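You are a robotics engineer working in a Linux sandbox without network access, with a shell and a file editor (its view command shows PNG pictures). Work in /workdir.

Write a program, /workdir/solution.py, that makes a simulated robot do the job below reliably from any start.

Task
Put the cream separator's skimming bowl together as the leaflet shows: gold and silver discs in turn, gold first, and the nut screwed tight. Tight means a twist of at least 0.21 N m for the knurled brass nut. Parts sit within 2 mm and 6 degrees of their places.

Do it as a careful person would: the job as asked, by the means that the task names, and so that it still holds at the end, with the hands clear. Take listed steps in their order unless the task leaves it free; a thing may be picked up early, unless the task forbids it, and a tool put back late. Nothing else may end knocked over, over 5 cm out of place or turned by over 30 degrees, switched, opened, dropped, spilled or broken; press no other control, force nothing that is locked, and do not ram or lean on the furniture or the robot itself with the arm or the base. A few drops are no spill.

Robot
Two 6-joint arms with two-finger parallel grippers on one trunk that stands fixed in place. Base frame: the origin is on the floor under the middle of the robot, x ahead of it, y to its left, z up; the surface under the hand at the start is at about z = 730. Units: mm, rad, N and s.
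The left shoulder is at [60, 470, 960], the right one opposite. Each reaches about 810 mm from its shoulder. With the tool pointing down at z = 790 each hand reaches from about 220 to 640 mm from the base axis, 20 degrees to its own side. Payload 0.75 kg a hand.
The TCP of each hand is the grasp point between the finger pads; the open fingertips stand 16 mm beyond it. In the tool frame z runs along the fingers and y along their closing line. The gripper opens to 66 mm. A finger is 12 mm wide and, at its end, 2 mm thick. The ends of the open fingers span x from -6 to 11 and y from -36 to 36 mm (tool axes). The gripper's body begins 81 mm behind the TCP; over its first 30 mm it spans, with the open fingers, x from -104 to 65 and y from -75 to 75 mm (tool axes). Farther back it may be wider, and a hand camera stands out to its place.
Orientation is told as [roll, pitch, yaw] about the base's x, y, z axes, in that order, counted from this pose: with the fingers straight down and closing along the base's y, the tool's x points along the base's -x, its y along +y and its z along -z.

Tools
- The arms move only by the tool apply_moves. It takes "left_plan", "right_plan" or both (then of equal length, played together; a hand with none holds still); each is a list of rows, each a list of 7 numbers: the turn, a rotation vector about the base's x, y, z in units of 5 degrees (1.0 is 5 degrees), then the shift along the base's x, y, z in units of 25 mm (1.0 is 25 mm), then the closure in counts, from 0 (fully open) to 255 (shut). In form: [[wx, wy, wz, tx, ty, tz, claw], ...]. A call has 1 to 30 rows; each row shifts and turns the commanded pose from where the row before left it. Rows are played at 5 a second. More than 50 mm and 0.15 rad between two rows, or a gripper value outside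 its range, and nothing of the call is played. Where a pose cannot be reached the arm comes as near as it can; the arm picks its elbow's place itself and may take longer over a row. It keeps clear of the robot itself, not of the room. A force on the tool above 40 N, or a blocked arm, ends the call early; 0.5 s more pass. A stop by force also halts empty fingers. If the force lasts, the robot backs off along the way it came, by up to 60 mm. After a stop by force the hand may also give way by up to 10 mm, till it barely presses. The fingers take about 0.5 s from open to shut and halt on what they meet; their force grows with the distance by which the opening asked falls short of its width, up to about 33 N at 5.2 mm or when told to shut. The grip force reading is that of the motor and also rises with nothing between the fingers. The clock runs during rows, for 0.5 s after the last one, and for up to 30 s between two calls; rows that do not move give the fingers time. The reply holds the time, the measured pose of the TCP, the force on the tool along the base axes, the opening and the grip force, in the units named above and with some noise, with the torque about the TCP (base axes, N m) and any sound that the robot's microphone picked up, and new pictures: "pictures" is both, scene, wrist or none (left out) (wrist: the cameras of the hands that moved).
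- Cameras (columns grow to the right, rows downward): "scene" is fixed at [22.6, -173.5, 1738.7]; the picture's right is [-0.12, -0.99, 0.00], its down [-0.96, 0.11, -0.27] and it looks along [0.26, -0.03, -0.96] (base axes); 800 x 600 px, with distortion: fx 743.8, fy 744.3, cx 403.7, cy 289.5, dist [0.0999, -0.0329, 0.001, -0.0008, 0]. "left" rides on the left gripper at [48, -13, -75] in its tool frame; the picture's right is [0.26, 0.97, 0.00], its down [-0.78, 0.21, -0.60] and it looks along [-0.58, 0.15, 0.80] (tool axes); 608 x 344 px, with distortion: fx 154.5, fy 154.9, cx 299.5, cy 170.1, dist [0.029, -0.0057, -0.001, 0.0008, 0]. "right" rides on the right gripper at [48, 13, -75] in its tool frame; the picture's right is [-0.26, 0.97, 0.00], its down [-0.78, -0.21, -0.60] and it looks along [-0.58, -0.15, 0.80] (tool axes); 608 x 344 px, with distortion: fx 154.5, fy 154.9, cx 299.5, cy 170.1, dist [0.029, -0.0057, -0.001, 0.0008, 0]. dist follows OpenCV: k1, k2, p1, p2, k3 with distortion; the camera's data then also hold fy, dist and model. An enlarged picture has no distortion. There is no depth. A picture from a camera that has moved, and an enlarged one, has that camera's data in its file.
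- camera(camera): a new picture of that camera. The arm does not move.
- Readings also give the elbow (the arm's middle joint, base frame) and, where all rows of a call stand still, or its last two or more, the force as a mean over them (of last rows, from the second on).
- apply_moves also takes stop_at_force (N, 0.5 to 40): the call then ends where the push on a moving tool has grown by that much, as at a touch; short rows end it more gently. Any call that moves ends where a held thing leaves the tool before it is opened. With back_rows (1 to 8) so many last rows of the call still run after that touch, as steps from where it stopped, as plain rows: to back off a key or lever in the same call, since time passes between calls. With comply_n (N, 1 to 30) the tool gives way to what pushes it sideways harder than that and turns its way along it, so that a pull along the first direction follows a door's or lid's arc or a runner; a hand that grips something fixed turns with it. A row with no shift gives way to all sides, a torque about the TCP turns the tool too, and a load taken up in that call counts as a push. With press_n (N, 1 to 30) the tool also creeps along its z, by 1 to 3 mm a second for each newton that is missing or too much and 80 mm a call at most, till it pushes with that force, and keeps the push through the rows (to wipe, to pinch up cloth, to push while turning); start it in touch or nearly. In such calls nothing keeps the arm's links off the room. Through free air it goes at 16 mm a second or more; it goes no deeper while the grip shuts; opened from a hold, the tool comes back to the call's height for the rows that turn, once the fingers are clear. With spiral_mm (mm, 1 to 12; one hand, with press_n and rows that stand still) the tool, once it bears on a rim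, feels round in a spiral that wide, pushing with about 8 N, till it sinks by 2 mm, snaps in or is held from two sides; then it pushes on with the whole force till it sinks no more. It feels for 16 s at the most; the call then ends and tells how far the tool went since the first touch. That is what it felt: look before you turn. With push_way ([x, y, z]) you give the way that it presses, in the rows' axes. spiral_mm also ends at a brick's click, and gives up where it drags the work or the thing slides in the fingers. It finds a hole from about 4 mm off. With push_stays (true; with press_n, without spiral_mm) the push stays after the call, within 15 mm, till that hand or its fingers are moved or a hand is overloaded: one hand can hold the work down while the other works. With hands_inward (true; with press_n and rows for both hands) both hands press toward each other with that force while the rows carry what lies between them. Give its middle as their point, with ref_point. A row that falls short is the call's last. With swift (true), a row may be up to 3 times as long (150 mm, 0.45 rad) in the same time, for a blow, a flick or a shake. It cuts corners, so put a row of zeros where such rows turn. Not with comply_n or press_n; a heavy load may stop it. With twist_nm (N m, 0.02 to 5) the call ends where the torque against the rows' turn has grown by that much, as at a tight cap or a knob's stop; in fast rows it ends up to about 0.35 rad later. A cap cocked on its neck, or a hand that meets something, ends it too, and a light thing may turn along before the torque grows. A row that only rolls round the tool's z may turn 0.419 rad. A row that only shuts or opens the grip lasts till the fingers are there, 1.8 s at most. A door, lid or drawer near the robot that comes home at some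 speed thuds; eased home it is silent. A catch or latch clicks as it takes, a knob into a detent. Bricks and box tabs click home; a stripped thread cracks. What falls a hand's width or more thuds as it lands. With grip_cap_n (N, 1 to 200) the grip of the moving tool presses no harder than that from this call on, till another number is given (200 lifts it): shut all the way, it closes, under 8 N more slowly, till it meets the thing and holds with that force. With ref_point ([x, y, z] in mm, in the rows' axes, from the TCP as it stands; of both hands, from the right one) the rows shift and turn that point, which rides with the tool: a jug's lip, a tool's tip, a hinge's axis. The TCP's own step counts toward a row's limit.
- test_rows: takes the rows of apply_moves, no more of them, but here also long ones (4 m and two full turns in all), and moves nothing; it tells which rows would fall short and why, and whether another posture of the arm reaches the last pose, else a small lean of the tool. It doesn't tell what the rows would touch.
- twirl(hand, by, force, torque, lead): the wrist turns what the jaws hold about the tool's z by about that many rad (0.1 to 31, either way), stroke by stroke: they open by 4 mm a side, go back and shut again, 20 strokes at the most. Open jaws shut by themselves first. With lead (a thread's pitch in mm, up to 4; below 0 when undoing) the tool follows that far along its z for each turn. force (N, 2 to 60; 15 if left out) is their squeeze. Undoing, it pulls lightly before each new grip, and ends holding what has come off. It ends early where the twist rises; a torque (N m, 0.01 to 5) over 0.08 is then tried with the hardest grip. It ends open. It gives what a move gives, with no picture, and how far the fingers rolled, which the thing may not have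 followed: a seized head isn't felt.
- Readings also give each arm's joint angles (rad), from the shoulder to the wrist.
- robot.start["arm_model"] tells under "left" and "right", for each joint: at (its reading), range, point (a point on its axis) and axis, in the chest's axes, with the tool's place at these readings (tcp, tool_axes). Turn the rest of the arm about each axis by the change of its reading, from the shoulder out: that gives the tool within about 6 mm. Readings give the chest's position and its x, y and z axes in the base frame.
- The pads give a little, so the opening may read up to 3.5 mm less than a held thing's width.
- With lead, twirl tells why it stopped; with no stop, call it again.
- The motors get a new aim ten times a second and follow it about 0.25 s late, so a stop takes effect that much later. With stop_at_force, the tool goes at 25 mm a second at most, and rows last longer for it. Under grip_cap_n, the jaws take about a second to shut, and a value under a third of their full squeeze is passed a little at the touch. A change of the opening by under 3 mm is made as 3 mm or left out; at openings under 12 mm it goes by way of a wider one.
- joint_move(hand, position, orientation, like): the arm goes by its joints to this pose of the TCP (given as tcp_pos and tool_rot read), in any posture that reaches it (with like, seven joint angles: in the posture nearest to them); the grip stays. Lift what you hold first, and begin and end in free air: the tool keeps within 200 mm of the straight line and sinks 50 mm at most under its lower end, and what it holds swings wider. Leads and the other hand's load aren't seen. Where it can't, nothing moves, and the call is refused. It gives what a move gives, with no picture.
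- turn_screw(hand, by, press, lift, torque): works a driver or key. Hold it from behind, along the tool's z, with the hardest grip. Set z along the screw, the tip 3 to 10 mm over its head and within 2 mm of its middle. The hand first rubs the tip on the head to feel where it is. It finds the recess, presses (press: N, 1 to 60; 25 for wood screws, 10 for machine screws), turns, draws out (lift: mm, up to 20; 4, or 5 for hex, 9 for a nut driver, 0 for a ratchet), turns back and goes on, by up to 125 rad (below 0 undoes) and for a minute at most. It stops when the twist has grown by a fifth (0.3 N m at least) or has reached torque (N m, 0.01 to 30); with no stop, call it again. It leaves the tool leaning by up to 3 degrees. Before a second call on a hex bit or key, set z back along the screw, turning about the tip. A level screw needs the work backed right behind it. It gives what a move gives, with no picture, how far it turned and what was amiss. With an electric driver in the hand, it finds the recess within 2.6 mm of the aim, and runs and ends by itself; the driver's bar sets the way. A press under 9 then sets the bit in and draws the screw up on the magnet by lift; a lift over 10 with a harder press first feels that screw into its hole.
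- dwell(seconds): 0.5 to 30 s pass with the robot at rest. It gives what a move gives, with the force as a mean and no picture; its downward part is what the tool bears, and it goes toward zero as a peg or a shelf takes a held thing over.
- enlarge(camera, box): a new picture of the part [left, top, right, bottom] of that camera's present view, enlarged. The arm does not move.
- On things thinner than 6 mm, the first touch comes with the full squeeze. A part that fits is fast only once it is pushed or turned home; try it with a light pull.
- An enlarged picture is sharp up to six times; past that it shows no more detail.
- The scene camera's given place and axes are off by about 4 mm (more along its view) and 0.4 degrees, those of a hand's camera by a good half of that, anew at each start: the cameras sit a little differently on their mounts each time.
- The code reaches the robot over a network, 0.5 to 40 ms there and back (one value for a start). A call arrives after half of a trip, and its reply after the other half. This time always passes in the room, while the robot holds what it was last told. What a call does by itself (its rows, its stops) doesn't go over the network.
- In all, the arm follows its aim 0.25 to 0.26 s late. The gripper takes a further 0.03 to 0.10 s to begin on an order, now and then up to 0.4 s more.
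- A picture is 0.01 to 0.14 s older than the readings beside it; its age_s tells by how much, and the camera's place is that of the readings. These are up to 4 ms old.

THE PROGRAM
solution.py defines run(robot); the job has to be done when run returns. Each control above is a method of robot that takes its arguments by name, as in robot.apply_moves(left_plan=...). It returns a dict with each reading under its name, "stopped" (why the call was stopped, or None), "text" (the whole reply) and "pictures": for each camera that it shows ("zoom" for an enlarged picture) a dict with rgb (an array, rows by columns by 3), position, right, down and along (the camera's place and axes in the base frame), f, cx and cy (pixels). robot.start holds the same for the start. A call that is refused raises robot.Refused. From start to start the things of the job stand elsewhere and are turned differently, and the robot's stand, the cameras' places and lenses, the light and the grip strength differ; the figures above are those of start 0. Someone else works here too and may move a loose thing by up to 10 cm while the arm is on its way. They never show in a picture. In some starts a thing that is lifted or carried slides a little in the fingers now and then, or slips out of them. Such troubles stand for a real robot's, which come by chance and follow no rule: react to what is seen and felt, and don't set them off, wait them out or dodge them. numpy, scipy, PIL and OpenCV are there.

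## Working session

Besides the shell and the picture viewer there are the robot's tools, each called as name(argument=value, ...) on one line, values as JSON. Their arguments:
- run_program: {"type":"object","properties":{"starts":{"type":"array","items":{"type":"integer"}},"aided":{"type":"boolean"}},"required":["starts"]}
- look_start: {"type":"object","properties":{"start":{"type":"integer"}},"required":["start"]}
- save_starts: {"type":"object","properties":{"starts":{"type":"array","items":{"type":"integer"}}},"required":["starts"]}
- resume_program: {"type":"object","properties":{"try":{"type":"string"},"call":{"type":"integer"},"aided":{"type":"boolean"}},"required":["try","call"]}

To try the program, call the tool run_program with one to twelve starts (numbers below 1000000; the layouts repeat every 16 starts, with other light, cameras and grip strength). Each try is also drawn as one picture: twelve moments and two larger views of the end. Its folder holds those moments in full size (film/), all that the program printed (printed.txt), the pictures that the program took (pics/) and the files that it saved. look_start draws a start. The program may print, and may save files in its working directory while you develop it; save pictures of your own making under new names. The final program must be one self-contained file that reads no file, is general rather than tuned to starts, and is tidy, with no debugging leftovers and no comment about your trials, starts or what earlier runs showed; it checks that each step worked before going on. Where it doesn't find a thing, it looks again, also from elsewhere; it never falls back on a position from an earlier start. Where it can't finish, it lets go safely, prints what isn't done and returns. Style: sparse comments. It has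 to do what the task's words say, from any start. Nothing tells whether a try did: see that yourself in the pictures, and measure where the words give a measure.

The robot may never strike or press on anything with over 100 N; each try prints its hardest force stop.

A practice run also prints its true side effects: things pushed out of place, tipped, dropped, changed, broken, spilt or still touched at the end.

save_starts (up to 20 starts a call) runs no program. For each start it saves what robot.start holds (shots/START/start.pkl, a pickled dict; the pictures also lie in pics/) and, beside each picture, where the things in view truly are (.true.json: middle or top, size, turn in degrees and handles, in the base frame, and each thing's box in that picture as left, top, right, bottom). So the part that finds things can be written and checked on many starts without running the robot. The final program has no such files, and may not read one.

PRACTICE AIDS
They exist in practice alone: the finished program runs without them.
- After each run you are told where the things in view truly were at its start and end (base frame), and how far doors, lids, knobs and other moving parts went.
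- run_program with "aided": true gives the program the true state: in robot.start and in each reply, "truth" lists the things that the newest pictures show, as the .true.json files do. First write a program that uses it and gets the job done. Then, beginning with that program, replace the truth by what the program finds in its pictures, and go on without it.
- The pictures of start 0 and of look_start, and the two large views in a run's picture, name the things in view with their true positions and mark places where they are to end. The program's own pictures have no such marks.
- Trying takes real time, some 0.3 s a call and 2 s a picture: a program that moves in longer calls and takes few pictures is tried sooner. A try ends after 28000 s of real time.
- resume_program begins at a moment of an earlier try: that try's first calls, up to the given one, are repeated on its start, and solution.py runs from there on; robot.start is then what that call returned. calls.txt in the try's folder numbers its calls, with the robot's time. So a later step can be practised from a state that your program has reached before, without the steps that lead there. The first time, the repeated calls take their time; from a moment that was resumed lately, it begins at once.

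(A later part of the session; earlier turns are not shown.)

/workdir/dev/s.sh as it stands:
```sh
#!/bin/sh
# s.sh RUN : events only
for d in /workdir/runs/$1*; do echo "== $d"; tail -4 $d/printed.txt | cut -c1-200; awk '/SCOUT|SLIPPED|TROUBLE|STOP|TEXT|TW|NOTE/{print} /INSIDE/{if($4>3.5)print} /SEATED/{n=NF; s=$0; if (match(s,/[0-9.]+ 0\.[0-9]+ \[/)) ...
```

run_program(starts=[2,3,4,5,9,10], aided=true)

```text
start 2: the program ran to its end; ended at 1035 s after 541 calls; force stops 0; side effects: none; picture: runs/025_start2/film.png
truly, at the start (base frame, mm): bowl foot with spindle middle [278.0, -148.0, 779.0], turned 150.0 degrees; red sealing ring middle [340.0, -323.0, 744.0], turned -93.0 degrees; feed tube middle [345.0, -460.0, 757.0], turned 113.0 degrees; gold cone disc middle [371.0, 59.0, 760.0], turned -98.0 degrees; silver cone disc middle [273.0, -16.0, 760.0], turned -98.0 degrees; gold cone disc middle [296.0, 156.0, 760.0], turned -98.0 degrees; silver cone disc middle [457.0, 47.0, 760.0], turned -98.0 degrees; gold cone disc middle [360.0, -28.0, 760.0], turned -98.0 degrees; silver cone disc middle [382.0, 145.0, 760.0], turned -98.0 degrees; gold cone disc middle [446.0, -39.0, 760.0], turned -98.0 degrees; silver cone disc middle [285.0, 70.0, 760.0], turned -98.0 degrees; gold cone disc middle [469.0, 134.0, 760.0], turned -98.0 degrees; white top cone middle [249.0, -304.0, 743.0], turned 142.0 degrees; bowl hood middle [464.0, -443.0, 763.0], turned -23.0 degrees; knurled brass nut middle [244.0, -537.0, 737.0], turned 0.0 degrees; pegged draining board middle [371.0, 59.0, 750.0], turned -98.0 degrees
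truly, at the end (base frame, mm): bowl foot with spindle middle [405.0, -160.0, 793.0], turned 88.0 degrees; red sealing ring middle [405.0, -160.0, 763.0], turned -126.0 degrees; gold cone disc middle [404.0, -160.0, 784.0], turned -115.0 degrees; silver cone disc middle [404.0, -160.0, 787.0], turned -115.0 degrees; gold cone disc middle [405.0, -160.0, 796.0], turned -118.0 degrees; silver cone disc middle [404.0, -160.0, 793.0], turned -101.0 degrees; gold cone disc middle [405.0, -160.0, 779.0], turned -115.0 degrees; silver cone disc middle [404.0, -161.0, 799.0], turned -122.0 degrees; gold cone disc middle [404.0, -161.0, 790.0], turned -101.0 degrees; silver cone disc middle [404.0, -160.0, 782.0], turned -115.0 degrees; gold cone disc middle [404.0, -161.0, 802.0], turned -116.0 degrees; bowl hood middle [404.0, -160.0, 798.0], turned -164.0 degrees; knurled brass nut middle [405.0, -160.0, 839.0], turned 45.0 degrees; short end board middle [405.0, 395.0, 769.0], turned -90.0 degrees; short end board middle [405.0, 335.0, 769.0], turned -90.0 degrees; carved flower block middle [290.0, 365.0, 741.0], turned -90.0 degrees
done

start 3: the program ran to its end; ended at 659 s after 426 calls; force stops 0; side effects: none; picture: runs/025_start3/film.png
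truly, at the start (base frame, mm): bowl foot with spindle middle [404.0, -425.0, 779.0], turned -156.0 degrees; red sealing ring middle [362.0, -268.0, 744.0], turned -114.0 degrees; feed tube middle [558.0, -488.0, 757.0], turned -34.0 degrees; gold cone disc middle [354.0, 83.0, 760.0], turned -88.0 degrees; silver cone disc middle [271.0, -8.0, 760.0], turned -88.0 degrees; gold cone disc middle [264.0, 166.0, 760.0], turned -88.0 degrees; silver cone disc middle [441.0, 87.0, 760.0], turned -88.0 degrees; gold cone disc middle [358.0, -4.0, 760.0], turned -88.0 degrees; silver cone disc middle [351.0, 170.0, 760.0], turned -88.0 degrees; gold cone disc middle [445.0, 0.0, 760.0], turned -88.0 degrees; silver cone disc middle [268.0, 79.0, 760.0], turned -88.0 degrees; gold cone disc middle [438.0, 173.0, 760.0], turned -88.0 degrees; white top cone middle [320.0, -156.0, 743.0], turned 132.0 degrees; bowl hood middle [244.0, -302.0, 763.0], turned -99.0 degrees; knurled brass nut middle [469.0, -558.0, 737.0], turned -174.0 degrees; pegged draining board middle [354.0, 83.0, 750.0], turned -88.0 degrees
truly, at the end (base frame, mm): bowl foot with spindle middle [405.0, -160.0, 793.0], turned -90.0 degrees; red sealing ring middle [406.0, -160.0, 763.0], turned -147.0 degrees; feed tube middle [406.0, -159.0, 796.0], turned -3.0 degrees; gold cone disc middle [406.0, -159.0, 784.0], turned -101.0 degrees; silver cone disc middle [406.0, -159.0, 782.0], turned -101.0 degrees; gold cone disc middle [262.0, 166.0, 760.0], turned -87.0 degrees; silver cone disc middle [405.0, -159.0, 793.0], turned -120.0 degrees; gold cone disc middle [406.0, -159.0, 779.0], turned -101.0 degrees; silver cone disc middle [406.0, -159.0, 799.0], turned -117.0 degrees; gold cone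 disc middle [406.0, -159.0, 790.0], turned -89.0 degrees; silver cone disc middle [406.0, -159.0, 787.0], turned -119.0 degrees; gold cone disc middle [406.0, -159.0, 796.0], turned -134.0 degrees; white top cone middle [320.0, -156.0, 743.0], turned 132.0 degrees; bowl hood middle [244.0, -302.0, 763.0], turned -99.0 degrees; knurled brass nut middle [469.0, -558.0, 737.0], turned -174.0 degrees; pegged draining board middle [353.0, 83.0, 750.0], turned -87.0 degrees
the right arm does not follow

start 4: the program ran to its end; ended at 812 s after 538 calls; force stops 0; side effects: none; picture: runs/025_start4/film.png
truly, at the start (base frame, mm): bowl foot with spindle middle [449.0, -222.0, 778.0], turned -101.0 degrees; red sealing ring middle [337.0, -289.0, 744.0], turned -83.0 degrees; feed tube middle [449.0, -462.0, 757.0], turned -107.0 degrees; gold cone disc middle [365.0, 27.0, 760.0], turned -88.0 degrees; silver cone disc middle [280.0, -62.0, 760.0], turned -88.0 degrees; gold cone disc middle [276.0, 112.0, 760.0], turned -88.0 degrees; silver cone disc middle [452.0, 30.0, 760.0], turned -88.0 degrees; gold cone disc middle [367.0, -59.0, 760.0], turned -88.0 degrees; silver cone disc middle [363.0, 114.0, 760.0], turned -88.0 degrees; gold cone disc middle [454.0, -57.0, 760.0], turned -88.0 degrees; silver cone disc middle [278.0, 25.0, 760.0], turned -88.0 degrees; gold cone disc middle [450.0, 117.0, 760.0], turned -88.0 degrees; white top cone middle [272.0, -168.0, 743.0], turned -118.0 degrees; bowl hood middle [271.0, -446.0, 763.0], turned 9.0 degrees; knurled brass nut middle [274.0, -566.0, 737.0], turned 13.0 degrees; square socket rest middle [455.0, -295.0, 740.0], turned -90.0 degrees
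truly, at the end (base frame, mm): bowl foot with spindle middle [421.0, -83.0, 763.0], turned 78.0 degrees; red sealing ring middle [430.0, -108.0, 765.0], turned -164.0 degrees; feed tube middle [420.0, -80.0, 763.0], turned 33.0 degrees; gold cone disc middle [424.0, -94.0, 765.0], turned 168.0 degrees; silver cone disc middle [421.0, -84.0, 765.0], turned 157.0 degrees; gold cone disc middle [420.0, -81.0, 765.0], turned 175.0 degrees; silver cone disc middle [417.0, -71.0, 764.0], turned 148.0 degrees; gold cone disc middle [422.0, -88.0, 765.0], turned 159.0 degrees; silver cone disc middle [419.0, -78.0, 764.0], turned 159.0 degrees; gold cone disc middle [418.0, -75.0, 765.0], turned 150.0 degrees; silver cone disc middle [423.0, -91.0, 765.0], turned 163.0 degrees; gold cone disc middle [415.0, -67.0, 764.0], turned 175.0 degrees; white top cone middle [413.0, -57.0, 762.0], turned 179.0 degrees; bowl hood middle [400.0, -165.0, 789.0], turned 45.0 degrees; knurled brass nut middle [274.0, -566.0, 737.0], turned 13.0 degrees; short end board middle [405.0, 395.0, 769.0], turned -90.0 degrees
the hood was not found

start 5: the program ran to its end; ended at 889 s after 432 calls; force stops 0; side effects: none; picture: runs/025_start5/film.png
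truly, at the start (base frame, mm): bowl foot with spindle middle [333.0, -201.0, 779.0], turned 132.0 degrees; red sealing ring middle [391.0, -375.0, 744.0], turned -95.0 degrees; feed tube middle [593.0, -541.0, 757.0], turned -2.0 degrees; gold cone disc middle [428.0, 13.0, 760.0], turned -92.0 degrees; silver cone disc middle [338.0, -71.0, 760.0], turned -92.0 degrees; gold cone disc middle [345.0, 103.0, 760.0], turned -92.0 degrees; silver cone disc middle [515.0, 10.0, 760.0], turned -92.0 degrees; gold cone disc middle [425.0, -74.0, 760.0], turned -92.0 degrees; silver cone disc middle [432.0, 100.0, 760.0], turned -92.0 degrees; gold cone disc middle [512.0, -77.0, 760.0], turned -92.0 degrees; silver cone disc middle [342.0, 16.0, 760.0], turned -92.0 degrees; gold cone disc middle [519.0, 97.0, 760.0], turned -92.0 degrees; white top cone middle [281.0, -335.0, 743.0], turned -120.0 degrees; bowl hood middle [318.0, -516.0, 763.0], turned 164.0 degrees; knurled brass nut middle [341.0, -600.0, 737.0], turned -99.0 degrees; square socket rest middle [505.0, -345.0, 740.0], turned -90.0 degrees
truly, at the end (base frame, mm): bowl foot with spindle middle [457.0, -214.0, 797.0], turned 90.0 degrees; red sealing ring middle [455.0, -211.0, 766.0], turned -138.0 degrees; feed tube middle [593.0, -541.0, 757.0], turned -2.0 degrees; gold cone disc middle [428.0, 13.0, 760.0], turned -92.0 degrees; silver cone disc middle [338.0, -71.0, 760.0], turned -92.0 degrees; gold cone disc middle [345.0, 103.0, 760.0], turned -92.0 degrees; silver cone disc middle [515.0, 10.0, 760.0], turned -92.0 degrees; gold cone disc middle [425.0, -74.0, 760.0], turned -92.0 degrees; silver cone disc middle [432.0, 100.0, 760.0], turned -92.0 degrees; gold cone disc middle [512.0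, -77.0, 760.0], turned -92.0 degrees; silver cone disc middle [342.0, 16.0, 760.0], turned -92.0 degrees; gold cone disc middle [519.0, 97.0, 760.0], turned -92.0 degrees; white top cone middle [281.0, -335.0, 743.0], turned -120.0 degrees; bowl hood middle [318.0, -516.0, 763.0], turned 164.0 degrees; knurled brass nut middle [341.0, -600.0, 737.0], turned -99.0 degrees; short end board middle [455.0, 345.0, 769.0], turned -90.0 degrees
the ring could not be picked up

start 9: the program ran to its end; ended at 201 s after 95 calls; force stops 0; side effects: sb foot is still touched; picture: runs/025_start9/film.png
truly, at the start (base frame, mm): bowl foot with spindle middle [454.0, -280.0, 787.0], turned -110.0 degrees; red sealing ring middle [333.0, -341.0, 744.0], turned -60.0 degrees; feed tube middle [470.0, -427.0, 757.0], turned -167.0 degrees; gold cone disc middle [371.0, 48.0, 760.0], turned -93.0 degrees; silver cone disc middle [280.0, -34.0, 760.0], turned -93.0 degrees; gold cone disc middle [288.0, 140.0, 760.0], turned -93.0 degrees; silver cone disc middle [458.0, 44.0, 760.0], turned -93.0 degrees; gold cone disc middle [367.0, -38.0, 760.0], turned -93.0 degrees; silver cone disc middle [375.0, 135.0, 760.0], turned -93.0 degrees; gold cone disc middle [453.0, -43.0, 760.0], turned -93.0 degrees; silver cone disc middle [284.0, 53.0, 760.0], turned -93.0 degrees; gold cone disc middle [462.0, 131.0, 760.0], turned -93.0 degrees; white top cone middle [311.0, -210.0, 743.0], turned 148.0 degrees; bowl hood middle [296.0, -534.0, 763.0], turned 120.0 degrees; knurled brass nut middle [249.0, -357.0, 737.0], turned 79.0 degrees; pegged draining board middle [371.0, 48.0, 750.0], turned -93.0 degrees
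truly, at the end (base frame, mm): bowl foot with spindle middle [360.0, -119.0, 999.0], turned -144.0 degrees; red sealing ring middle [329.0, -347.0, 744.0], turned -50.0 degrees; feed tube middle [470.0, -427.0, 757.0], turned -167.0 degrees; gold cone disc middle [371.0, 48.0, 760.0], turned -93.0 degrees; silver cone disc middle [280.0, -34.0, 760.0], turned -93.0 degrees; gold cone disc middle [288.0, 140.0, 760.0], turned -93.0 degrees; silver cone disc middle [458.0, 44.0, 760.0], turned -93.0 degrees; gold cone disc middle [367.0, -38.0, 760.0], turned -93.0 degrees; silver cone disc middle [375.0, 135.0, 760.0], turned -93.0 degrees; gold cone disc middle [453.0, -43.0, 760.0], turned -93.0 degrees; silver cone disc middle [284.0, 53.0, 760.0], turned -93.0 degrees; gold cone disc middle [462.0, 131.0, 760.0], turned -93.0 degrees; white top cone middle [311.0, -210.0, 743.0], turned 148.0 degrees; bowl hood middle [296.0, -534.0, 763.0], turned 120.0 degrees; knurled brass nut middle [249.0, -357.0, 737.0], turned 79.0 degrees; pegged draining board middle [371.0, 48.0, 750.0], turned -93.0 degrees
a pose is out of reach of the right arm

start 10: the program ran to its end; ended at 484 s after 328 calls; force stops 0; side effects: none; picture: runs/025_start10/film.png
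truly, at the start (base frame, mm): bowl foot with spindle middle [553.0, -266.0, 787.0], turned -113.0 degrees; red sealing ring middle [409.0, -286.0, 744.0], turned -114.0 degrees; feed tube middle [570.0, -428.0, 757.0], turned 3.0 degrees; gold cone disc middle [465.0, 87.0, 760.0], turned -98.0 degrees; silver cone disc middle [368.0, 12.0, 760.0], turned -98.0 degrees; gold cone disc middle [391.0, 184.0, 760.0], turned -98.0 degrees; silver cone disc middle [552.0, 75.0, 760.0], turned -98.0 degrees; gold cone disc middle [454.0, 0.0, 760.0], turned -98.0 degrees; silver cone disc middle [477.0, 173.0, 760.0], turned -98.0 degrees; gold cone disc middle [540.0, -11.0, 760.0], turned -98.0 degrees; silver cone disc middle [379.0, 98.0, 760.0], turned -98.0 degrees; gold cone disc middle [563.0, 161.0, 760.0], turned -98.0 degrees; white top cone middle [395.0, -116.0, 743.0], turned -29.0 degrees; bowl hood middle [483.0, -502.0, 763.0], turned -104.0 degrees; knurled brass nut middle [361.0, -410.0, 737.0], turned 177.0 degrees; pegged seal rest middle [409.0, -286.0, 739.0], turned -114.0 degrees
truly, at the end (base frame, mm): bowl foot with spindle middle [505.0, -160.0, 793.0], turned -90.0 degrees; red sealing ring middle [505.0, -161.0, 763.0], turned -121.0 degrees; feed tube middle [506.0, -160.0, 796.0], turned 73.0 degrees; gold cone disc middle [369.0, 13.0, 760.0], turned -112.0 degrees; silver cone disc middle [506.0, -160.0, 782.0], turned -128.0 degrees; gold cone disc middle [380.0, 98.0, 760.0], turned -97.0 degrees; silver cone disc middle [552.0, 75.0, 760.0], turned -98.0 degrees; gold cone disc middle [506.0, -159.0, 779.0], turned -112.0 degrees; silver cone disc middle [477.0, 173.0, 760.0], turned -98.0 degrees; gold cone disc middle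 [506.0, -160.0, 785.0], turned -113.0 degrees; silver cone disc middle [505.0, -160.0, 788.0], turned -128.0 degrees; gold cone disc middle [564.0, 161.0, 760.0], turned -99.0 degrees; white top cone middle [395.0, -116.0, 743.0], turned -29.0 degrees; bowl hood middle [483.0, -502.0, 763.0], turned -104.0 degrees; knurled brass nut middle [361.0, -410.0, 737.0], turned 177.0 degrees; pegged draining board middle [466.0, 87.0, 750.0], turned -98.0 degrees
a pose is out of reach of the left arm
```

```bash
cd /workdir; dev/s.sh 025 150 | grep -v -e 'SCOUT left 3' -e 'SCOUT right [45] .*;.*;.*;.*;' -e 'TW from' -e 'TW to' -e 'TW level' -e twirl
```

```text
== /workdir/runs/025_start10
a pose is out of reach of the left arm
 70 152 INSIDE 6.21 foot [ 1.2 0.7 25.2] [ 0.5 -0.5] 90 [-2.1, -1.7, 10.9]
 120 215 STOP apply_moves stopped in row 4 (right hand): the held thing left the tool; the commanded pose is now the measured one
 120 215 TEXT apply_moves ['stopped in row 4 (right hand): the held thing left the tool; the commanded pose is now the measured one']
 120 215 NOTE Slipped the feed tube slips out of the fingers [ 59.3 -272.8 115.9] [-0.5 0.6] -30
 129 226 SCOUT right 1 feed [ 59 -271 1 0] 0.84;
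 319 471 NOTE NoWay the left hand finds no way there [ 57.8 323.1 44.7] [-4.5 -6.9] -30
 328 484 TROUBLE a pose is out of reach of the left arm
== /workdir/runs/025_start2
done
 381 566 SCOUT right 1 silv [-133 144 26 19] 0.83;
 537 1028 TW measure 0.005:0.09 0.027:0.19 0.038:0.26 0.043:0.45 0.066:0.49 0.082:0.55
== /workdir/runs/025_start3
the right arm does not follow
 48 147 SCOUT left 6 gold [ 33 335 22 0] 0.95; gold [-47 157 22 1] 0.93; gold [-50 244 22 0] 0.92; gold [-141 330 22 0] 0.91; silv [ 36 249 23 0] 0.88
 328 534 INSIDE 4.31 gold disc [-140.3 241.8 26.1] [-0. -0.1] -60 [-4.4, 6.9, 14.4]
 420 655 TEXT apply_moves ["right hand out of reach, approached as far as the arm can: row 1 (row 1: the arm would meet the robot's body; short by 3.0
 422 656 TEXT apply_moves ["right hand out of reach, approached as far as the arm can: row 1 (row 1: the arm would meet the robot's body; short by 10.
 423 656 TEXT apply_moves ["right hand out of reach, approached as far as the arm can: row 1 (row 1: the arm would meet the robot's body; short by 9.0
 423 656 NOTE Trouble the right arm does not follow
 426 660 TROUBLE the right arm does not follow
== /workdir/runs/025_start4
the hood was not found
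 421 626 INSIDE 21.59 hood [ 6.6 9.7 73.6] [-1.8 -4.7] 51 [-8.9, -1.1, 30.7]
 429 639 INSIDE 7.38 hood [ 0. 4.1 59.4] [2.7 0.2] 42 [-1.1, -1.7, -1.2]
 442 656 SEATED hood 35.00 0.10 [ 0.1 1.5 35.7] [-2.5 1. ] -0
 442 656 NOTE not seated hood 0.10 [ 0.1 1.5 35.7] [-2.5 1. ] -0 False
 442 656 NOTE Trouble the hood does not sit right
 465 695 SCOUT right 9
 465 695 NOTE Trouble the hood was not found
 488 733 SCOUT right 9
 488 733 NOTE Trouble the hood was not found
 511 770 SCOUT right 9
 511 770 NOTE Trouble the hood was not found
 534 808 SCOUT right 9
 534 808 NOTE Trouble the hood was not found
 538 812 TROUBLE the hood was not found
== /workdir/runs/025_start5
the ring could not be picked up
 72 164 INSIDE 6.54 foot [ 1.5 0.6 25.5] [ 0.2 -0.6] 90 [-2.9, -2.3, 13.6]
 109 212 SEATED ring 31.00 0.48 [-0.4 -0.8 33.2] [0.6 0. ] -0
 109 212 NOTE not seated ring 0.48 [-0.4 -0.8 33.2] [0.6 0. ] -0 [ 1.4 -2.3 32.4] lean [ 0.9 -6. ] yaw 0
 109 212 NOTE Trouble the ring does not sit right
 136 261 SCOUT right 10 ring [38 5 0 0] 0.50;
 139 269 TEXT apply_moves ['right hand out of reach, approached as far as the arm can: row 1 (row 1: the arm is stretched; short by 7.0 mm and 0.0 rad
 139 269 NOTE Trouble a pose is out of reach of the right arm
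 166 319 SCOUT right 10 ring [38 5 0 0] 0.50;
 189 370 SCOUT right 10 ring [37 4 1 0] 0.54;
 212 421 SCOUT right 10 ring [38 5 1 0] 0.53;
 235 471 SCOUT right 10 ring [37 4 1 0] 0.52;
 235 471 NOTE Trouble the ring could not be picked up
 262 526 SCOUT right 10 ring [38 5 1 0] 0.50;
 285 576 SCOUT right 10 ring [38 4 0 0] 0.54;
 308 627 SCOUT right 10 ring [37 4 1 0] 0.53;
 331 677 SCOUT right 10 ring [37 5 1 0] 0.52;
 331 677 NOTE Trouble the ring could not be picked up
 358 731 SCOUT right 10 ring [37 5 1 0] 0.53;
 381 782 SCOUT right 10 ring [37 5 1 0] 0.53;
 404 832 SCOUT right 10 ring [37 4 1 0] 0.52;
 427 882 SCOUT right 10 ring [38 5 0 0] 0.51;
 427 882 NOTE Trouble the ring could not be picked up
 432 889 TROUBLE the ring could not be picked up
== /workdir/runs/025_start9
a pose is out of reach of the right arm
 31 64 SCOUT right 8 top [-95 -53 0 0] 0.90; ring [ -72 -184 10 1] 0.85; foot [ 50 -119 7 0] 0.78; feed [ 66 -265 0 0] 0.77; hood [-103 -377 0 0] 0.65
 64 144 STOP apply_moves stopped in row 7 (right hand): the held thing left the tool; the commanded pose is now the measured one
 64 144 TEXT apply_moves ['heard: thud', 'stopped in row 7 (right hand): the held thing left the tool; the commanded pose is now the measured one']
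 64 144 NOTE Slipped the foot slips out of the fingers [ 43.6 -101. 175.3] [-0.1 -0.1] 31
 77 168 SCOUT right 3 foot [ -85 -138 4 27] 0.75;
 93 199 NOTE Trouble a pose is out of reach of the right arm [-49.6 39.2 225.8] [0. 0.] 15
 95 201 TROUBLE a pose is out of reach of the right arm
```

```bash
cd /workdir
cat > dev/p.sh <<'E'
#!/bin/sh
# p.sh RUNDIR from to : log by call range
awk -v a=$2 -v b=$3 '$1>=a&&$1<=b' /workdir/runs/$1*/log.txt | grep -v CHECKPOINT | sed 's/lean //; s/yaw //; s/  */ /g; s/\[ /[/g' | cut -c1-${4:-125}
E
chmod +x dev/p.sh; dev/p.sh 025_start4 398 442; echo; dev/p.sh 025_start5 72 110 | grep -v -e 'RING m' 
```

```text
 401 597 v128 HOLDER m 0.80 n 109 [-0.3 -0.2 0.1] [0.2 0.4] -0 d [-0.3 -0.2 0.1]
 401 597 v129 CONE m 0.81 n 155 [0.1 0.4 70.3] [0.1 -0.7] -0 d [0.2 0.2 2.3]
 401 597 SEATED top cone 68.00 0.81 [0.1 0.4 70.3] [0.1 -0.7] -0
 401 597 STEP hood
 403 601 v130 HOOD m 0.82 n 210 [-136.2 -285.7 -0.3] [-0.4 -0.9] 0 d [-0.9 -1. 0.8]
 405 604 v131 HOOD m 0.77 n 202 [-136.4 -285.3 -0. ] [-0.3 -0.9] 0 d [0.7 0. 0.3]
 407 605 v132 HOOD m 0.73 n 195 [-136.7 -285.5 0.3] [-0.4 -0.9] 0 d [0.7 -0.6 0.4]
 409 608 AT hood [-0.1 0. 0.7]
 410 609 GRIP hood 34.90 33.20
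 413 612 v133 HOOD m 0.81 n 159 [-136.8 -284.9 89.5] [-0.4 -1.7] -179 d [0.4 0.2 -0.1]
 413 612 HELD [2. -0.6 72. ] [0.4 -0.5] -180 [0.4 -0.3 29. ]
 415 617 v134 HOOD m 0.18 n 160 [2.5 -10. 172.8] [-3. 3.8] -136 d [-2.2 -1. -0.2]
 415 617 v135 HOOD m 0.70 n 160 [5.4 -8.5 171.5] [-16.7 16.9] -136 d [-0.4 -0.4 0.5]
 416 617 v136 TUBE+DISC+CONE m 0.00 n 0 [-0.2 0.2 0. ] [0. 0.] -0 d [0. 0. 0.]
 420 624 HOVER hood [3.5 7.9 73.8] [-2. -3.5] 50 [-0.2 0.2]
 421 626 INSIDE 21.59 hood [6.6 9.7 73.6] [-1.8 -4.7] 51 [-8.9, -1.1, 30.7]
 423 629 v137 HOOD m 0.22 n 158 [2.2 -17.2 163.8] [11.8 -11.5] -136 d [0.2 0.9 0.7]
 423 629 v138 HOOD m 0.68 n 139 [1.4 -18.5 163.8] [39.7 -40. ] -137 d [-0.7 -0.5 1.2]
 424 629 v139 TUBE+DISC+CONE m 0.08 n 622 [1.1 -2. -0.2] [0.1 0.1] 0 d [1.2 -2.2 -0.2]
 428 637 HOVER hood [0.4 4.1 66. ] [2.7 0.3] 42 [-0.2 0.2]
 429 639 INSIDE 7.38 hood [0. 4.1 59.4] [2.7 0.2] 42 [-1.1, -1.7, -1.2]
 431 643 v140 HOOD m 0.83 n 139 [-1.5 -0.7 180.6] [-11.5 11.9] -135 d [-0. -0. 0.1]
 432 643 v141 TUBE+DISC+CONE m 0.00 n 0 [-0.2 0.2 0. ] [-0. 0.] -0 d [0. 0. 0.]
 436 649 HOVER hood [-1.1 -0.7 59.9] [-0.1 0.1] 45 [-0.1 -0.4]
 437 651 INSIDE -1.02 hood [-0.1 -1. 51. ] [-0.2 0.1] 45 [-0.3, -1.5, 0.3]
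 438 653 END -1.85 hood [0.5 -1.1 33.2] [-0.2 -0.1] 45 [0.2, 0.4, -0.4]
 442 656 v142 HOLDER m 0.45 n 43 [0.1 0.1 0.6] [-0.1 -0.1] -0 d [0.1 0.1 0.6]
 442 656 v143 HOOD m 0.10 n 161 [0.1 1.5 35.7] [-2.5 1. ] -0 d [0.3 1.3 0.7]
 442 656 SEATED hood 35.00 0.10 [0.1 1.5 35.7] [-2.5 1. ] -0
 442 656 v144 HOOD m 0.23 n 203 [12.2 8.1 38.5] [11.3 -18.1] -2 d [0.1 -0.2 -0.3]
 442 656 NOTE not seated hood 0.10 [0.1 1.5 35.7] [-2.5 1. ] -0 False
 442 656 NOTE Trouble the hood does not sit right

 72 164 INSIDE 6.54 foot [1.5 0.6 25.5] [0.2 -0.6] 90 [-2.9, -2.3, 13.6]
 74 166 v23 FOOT m 0.80 n 183 [-1.9 -1.5 97.9] [-0.4 3.2] -173 d [0.3 -0.1 -0.4]
 75 166 v24 HOLDER m 0.73 n 54 [0. -0.4 -0.3] [0. 0.1] 0 d [-0.4 -0.1 -0.3]
 79 172 HOVER foot [1. 0.4 28.6] [0.1 -0. ] 90 [0. -0.4]
 80 173 INSIDE 2.64 foot [1.2 0.4 21.6] [0.2 -0.2] 90 [1.3, 0.9, -1.4]
 81 174 END 1.56 foot [1.1 0.1 15.6] [0.2 -0.1] 90 [-1.0, -0.1, 7.2]
 85 178 v25 HOLDER m 0.79 n 131 [-0.4 -0.3 -0.4] [0.2 0.7] 0 d [-0.4 -0.3 -0.4]
 85 178 v26 FOOT m 0.90 n 281 [-0.8 -0.2 14.8] [0.4 -0.3] -0 d [-0.9 0.2 0.8]
 85 178 SEATED foot 14.00 0.90 [-0.8 -0.2 14.8] [0.4 -0.3] -0
 85 178 STEP ring
 93 191 AT ring [-1. -3. -0.4]
 94 193 GRIP ring 3.60 13.60
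 97 196 HELD [3.5 -30.9 19.6] [-8.6 -1. ] -179 [2.7 -1.6 30.9]
 100 199 v32 FOOT m 0.69 n 232 [-0.9 0.5 0.3] [0.2 -0.1] -0 d [-0. 0.6 0.3]
 104 207 HOVER ring [-1.4 0.6 43.7] [0.4 0.4] 29 [-0.9 0.5]
 105 208 INSIDE -0.47 ring [-1.4 0.4 40.5] [0.3 0.5] 29 [0.3, 0.5, 1.2]
 105 208 END -0.47 ring [-1.4 0.4 40.5] [0.3 0.5] 29 [0.3, 0.5, 1.2]
 109 212 v33 HOLDER m 0.83 n 132 [-0.3 -0.2 -0.1] [0.3 0.6] 0 d [-0.3 -0.2 -0.1]
 109 212 SEATED ring 31.00 0.48 [-0.4 -0.8 33.2] [0.6 0. ] -0
 109 212 NOTE not seated ring 0.48 [-0.4 -0.8 33.2] [0.6 0. ] -0 [1.4 -2.3 32.4] lean [0.9 -6. ] yaw 0
 109 212 NOTE Trouble the ring does not sit right
```

```bash
cd /workdir; wc -l src/*.py; ls runs | tail -20
```

```text
  108 src/a_geom.py
  119 src/b_shapes.py
  188 src/c_view.py
   57 src/d_kin.py
  209 src/e_arm.py
  232 src/f_bench.py
  199 src/g_job.py
  253 src/h_job.py
 1365 total
012_start4
013_start4
014_start0
015_start0
016_start0
017_start0
018_start0
019_start0
020_start0
021_start0
022_start0
023_start0
024_start1
024_start2
025_start10
025_start2
025_start3
025_start4
025_start5
025_start9
```

```bash
cd /workdir; cat src/g_job.py
```

```text
# ---------------------------------------------------------------- handling

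class Seat:
    """Something upright that parts are put on."""

    def __init__(self, group, W, top):
        self.group, self.W, self.top = group, W, top

    def look(self, arm):
        fit = arm.find(self.group, self.W, [1.5, 1.5, 1.0, 0.005, 0.005, 0.005], 3)
        if fit.match > 0.45 and fit.count > 40:
            self.W = shifted(self.W, (fit.W[:3, 3] - self.W[:3, 3]) * [1, 1, 0])


class Hands(Bench):
    """Taking parts up and putting them down."""
    TILES = [(100, -60), (-110, -60), (-110, -310), (100, -310), (0, -190), (0, -420), (200, -330), (-190, -190), (-60, 70)]
    BOARD = [(-40, 200), (-40, 110), (-40, 290), (-120, 200), (40, 200), (-40, 380)]
    CARRY = 80.0

    def rise(self, arm):
        arm.glide(shifted(arm.tool, max(0, self.HIGH - 15 - arm.tool[2, 3]) * Z))

    def seek(self, arm, part):
        """Looks for a part round where it last was, then all over the bench."""
        spots = [] if part.W is None else [part.W[:3, 3]]
        self.scout(arm, spots + (self.BOARD if arm is self.left else self.TILES), [part])
        if part.W is None:
            raise Trouble('the %s was not found' % part.name)

    def sight(self, arm, part, spread):
        """Looks at a resting part from where the hand is. It keeps its heading, and is level unless it clearly leans."""
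        tip = 0.03 if lean(part.W) > 4 * DEG else 0.015
        fit = arm.find(part.group, part.W, [spread, spread, spread if part is self.ring else min(spread, 2.5), tip, tip, 0.01], 4)
        if fit.match < 0.5 or colour_name(part, fit) != part.name:
            return None
        turn = rot(swing(part.W[:3, 2], fit.W[:3, 2] if lean(fit.W) > 4 * DEG else Z)) @ part.W[:3, :3]
        part.W = pose(apply(fit.W, part.grip * Z) - turn @ (part.grip * Z), turn)
        return fit

    # ---- taking up

    def plan_grasp(self, arm, part, yaws, least):
        """Chooses how to take the part; turns its frame to suit and gives the tool's pose in it and the way back."""
        options, back = [], pose((0, 0, part.grip[2] - part.height - 25))
        for yaw, (cost, G) in itertools.product(yaws, part.holds(least)):
            W = part.W @ standing(0, 0, 0, yaw)
            T = W @ G
            cost += 0.6 * wrap(heading(-T[:3, 0]) - arm.bearing(T[:3, 3])) ** 2
            options.append((cost, [T, T @ back, shifted(T, 70 * Z)], W, G))
        skip = [part] + ([self.foot] if norm(part.W[:2, 3]) < 20 else [])
        _, _, part.W, G = self.choose(arm, options, 16 if part is self.ring else arm.OPEN, skip)
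        return G, back

    def overhangs(self, view):
        """The ring's turns at which it is free of its rest where the fingers take it."""
        W, yaws = self.ring.W, np.arange(0, np.pi, 3 * DEG)
        if not 6 < W[2, 3] < 18:
            return TURNS
        near = np.arange(-3, 3.1, 1.5)
        poses = places(grid(near, near, 0))[:, None] @ np.array([standing(0, 0, 0, yaw) for yaw in yaws])
        scores = view.scan(RING_REST, inv(view.camera) @ W @ poses.reshape(-1, 4, 4))
        return yaws[np.argmax(scores) % len(yaws)] + np.array([0, -12, 12, 180, 168, 192]) * DEG

    def reach_for(self, arm, part, least):
        """Brings the open fingers round the part, looking on the way. False if it is not where it was."""
        G, back = self.plan_grasp(arm, part, TURNS, least)
        T, height = part.W @ G, max(self.HIGH - 25, (part.W @ G @ back)[2, 3])
        high = T @ pose((0, 0, (height - T[2, 3]) / T[2, 2]))
        arm.claw = 0.0
        arm.travel(high if arm.posture(high) is not None else shifted(T @ back, (height - (T @ back)[2, 3]) * Z), self.HIGH - 15)
        fit = self.sight(arm, part, 6)
        if not fit:
            return False
        G, back = self.plan_grasp(arm, part, self.overhangs(fit.view) if part is self.ring else TURNS, least)
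        if part is self.ring:
            arm.claw = 255 * (1 - 16 / arm.OPEN)
        arm.travel(part.W @ G @ back, 0)
        if not self.sight(arm, part, 2.5):
            return False
        near, nearer = G @ pose(-11 * Z), G @ pose(-4 * Z)
        arm.glide(part.W @ G @ back @ pose(8 * Z), part.W @ near, pace=12, rest=2)
        if not self.sight(arm, part, 1.2):
            return False
        arm.steer(part.W @ near, part.W @ nearer, part.pinch, 1)
        arm.steer(part.W @ nearer, part.W @ G, part.pinch)
        say('AT', part.name, apply(inv(arm.tool), apply(part.W @ G, part.pinch)) - part.pinch)
        return True

    def feel_load(self, arm):
        """Measures how the load sits in the fingers, where it may have slid or swung."""
        part = arm.load
        pinch, spread = pose(part.pinch), [1.5, 1.0, 1.5, 0.07 if part is self.ring else 0.025, 0.05, 0.015]
        sits = inv(pinch) @ arm.held
        view = arm.view_of(part.group, arm.tool @ arm.held, 10)
        fit = view.locate([(part.shape, sits)], inv(arm.eye) @ pinch, spread, 4)
        if fit.match < 0.7:
            slides = places(grid(np.arange(-6, 7, 1.5), np.arange(-4, 22, 1.5), 0)[:, [0, 2, 1]])
            swings = np.array([pose(turn=rot(turn * Y)) for turn in np.arange(-40, 41, 2.5) * DEG])
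            poses = inv(arm.eye) @ pinch @ (slides[:, None] @ swings).reshape(-1, 4, 4)
            other = view.locate([(part.shape, sits)], poses[np.argmax(view.scan(part.shape, poses @ sits))], spread, 4)
            fit = other if other.match > fit.match + 0.05 else fit
        if fit.match > 0.42:
            arm.held = arm.eye @ fit.M @ sits

    def pick(self, arm, part, least=0.0):
        for _ in range(4):
            if part.W is None or not self.reach_for(arm, part, least):
                self.rise(arm)
                self.seek(arm, part)
                continue
            arm.open(0, grip_cap_n=part.squeeze)
            say('GRIP', part.name, arm.width, arm.reply[arm.side + '_gripper_force'])
            if part.fits(arm.width):
                arm.load, arm.held, start = part, inv(arm.tool) @ part.W, arm.tool
                part.origin, part.W = part.W, None
                arm.glide(shifted(start, 4 * Z), pace=2, trust=0)
                arm.steer(shifted(start, 4 * Z), shifted(start, 30 * Z), part.pinch, 1, 7)
                self.feel_load(arm)
                say('HELD', fmt(arm.held), arm.tool[:3, 3] - start[:3, 3])
                return
            say('NOTE', 'empty grip', part.name, arm.width)
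            arm.open()
            self.rise(arm)
        raise Trouble('the %s could not be picked up' % part.name)

    # ---- putting down

    def plan_drop(self, arm, place, heights, yaws):
        """The heading in which the load goes best over this place."""
        options = []
        for yaw in yaws:
            poses = [standing(*place, z, yaw) @ inv(arm.held) for z in heights]
            options.append((0.6 * wrap(heading(-poses[0][:3, 0]) - arm.bearing(poses[0][:3, 3])) ** 2, poses, yaw))
        return self.choose(arm, options, arm.load.width + 8, [self.foot])[2]

    def lower(self, arm, seat, neck, end, yaws=TURNS):
        """Threads the load onto a seat whose tight part begins at the height neck, and lowers it to the height end."""
        part, place = arm.load, seat.W[:2, 3]
        entry = neck - part.mouth
        clear, inside = max(seat.top + 12, entry + 28), max(end, entry - 6)
        stops = np.interp([0, 0.45, 0.78, 1], [0, 1], [clear - 12, max(entry, end) + 3])
        yaw = self.plan_drop(arm, place, (clear, end), yaws)

        def at(z):
            return standing(*place, z, yaw) @ inv(arm.held)

        arm.travel(at(clear), at(max(clear, self.CARRY))[2, 3])
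        for attempt in range(7):
            self.feel_load(arm)
            seat.look(arm)
            place = seat.W[:2, 3] + min(attempt // 2, 2) * 0.6 * np.array([np.cos(2.4 * attempt), np.sin(2.4 * attempt)])
            mouth = apply(arm.held, part.mouth * Z)
            arm.glide(at(clear), at(stops[0]), pace=4)
            for high, low, gain in zip(stops, stops[1:], (1, 0.8, 0.6)):
                arm.steer(at(high), at(low), mouth, gain, 5)
            say('HOVER', part.name, fmt(arm.tool @ arm.held), place)
            arm.steer(at(stops[-1]), at(inside), mouth, pace=2, trust=0)
            say('INSIDE', (arm.tool @ arm.held)[2, 3] - inside, part.name, fmt(arm.tool @ arm.held), arm.reply[arm.side + '_contact_force'])
            if (arm.tool @ arm.held)[2, 3] < inside + 3.5 or end > entry:
                break
            arm.glide(at(clear), pace=5, trust=0)
        else:
            raise Trouble('the %s does not go on' % part.name)
        if end < inside:
            arm.steer(at(inside), at(end), mouth, 0.5, 5, trust=0)
        say('END', (arm.tool @ arm.held)[2, 3] - end, part.name, fmt(arm.tool @ arm.held), arm.reply[arm.side + '_contact_force'])

    def let_go(self, arm):
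        part, arm.load = arm.load, None
        part.W = arm.tool @ arm.held
        arm.open(min(arm.OPEN, part.width + 12))
        arm.glide(arm.tool @ pose(-20 * Z), pace=7, rest=0, trust=0)
        arm.claw = 0.0
        self.rise(arm)

    def put_back(self, arm):
        """Sets the load down where it came from."""
        origin = arm.load.origin
        goal = origin @ inv(arm.held)
        arm.travel(shifted(goal, 30 * Z), max(arm.tool[2, 3], goal[2, 3] + self.CARRY))
        arm.glide(shifted(goal, 12 * Z), pace=5)
        arm.steer(shifted(goal, 12 * Z), shifted(goal, 5 * Z), arm.load.pinch, 1)
        arm.steer(shifted(goal, 5 * Z), goal, arm.load.pinch, trust=0)
        self.let_go(arm)

    def free_hand(self, arm):
        """After a mishap: empties the hand and lifts it clear."""
        try:
            if arm.load and arm.load.fits(arm.width):
                return self.put_back(arm)
        except Slipped:
            pass
        if arm.load:
            arm.load.W, arm.load = arm.tool @ arm.held, None
        arm.open()
        self.rise(arm)
```

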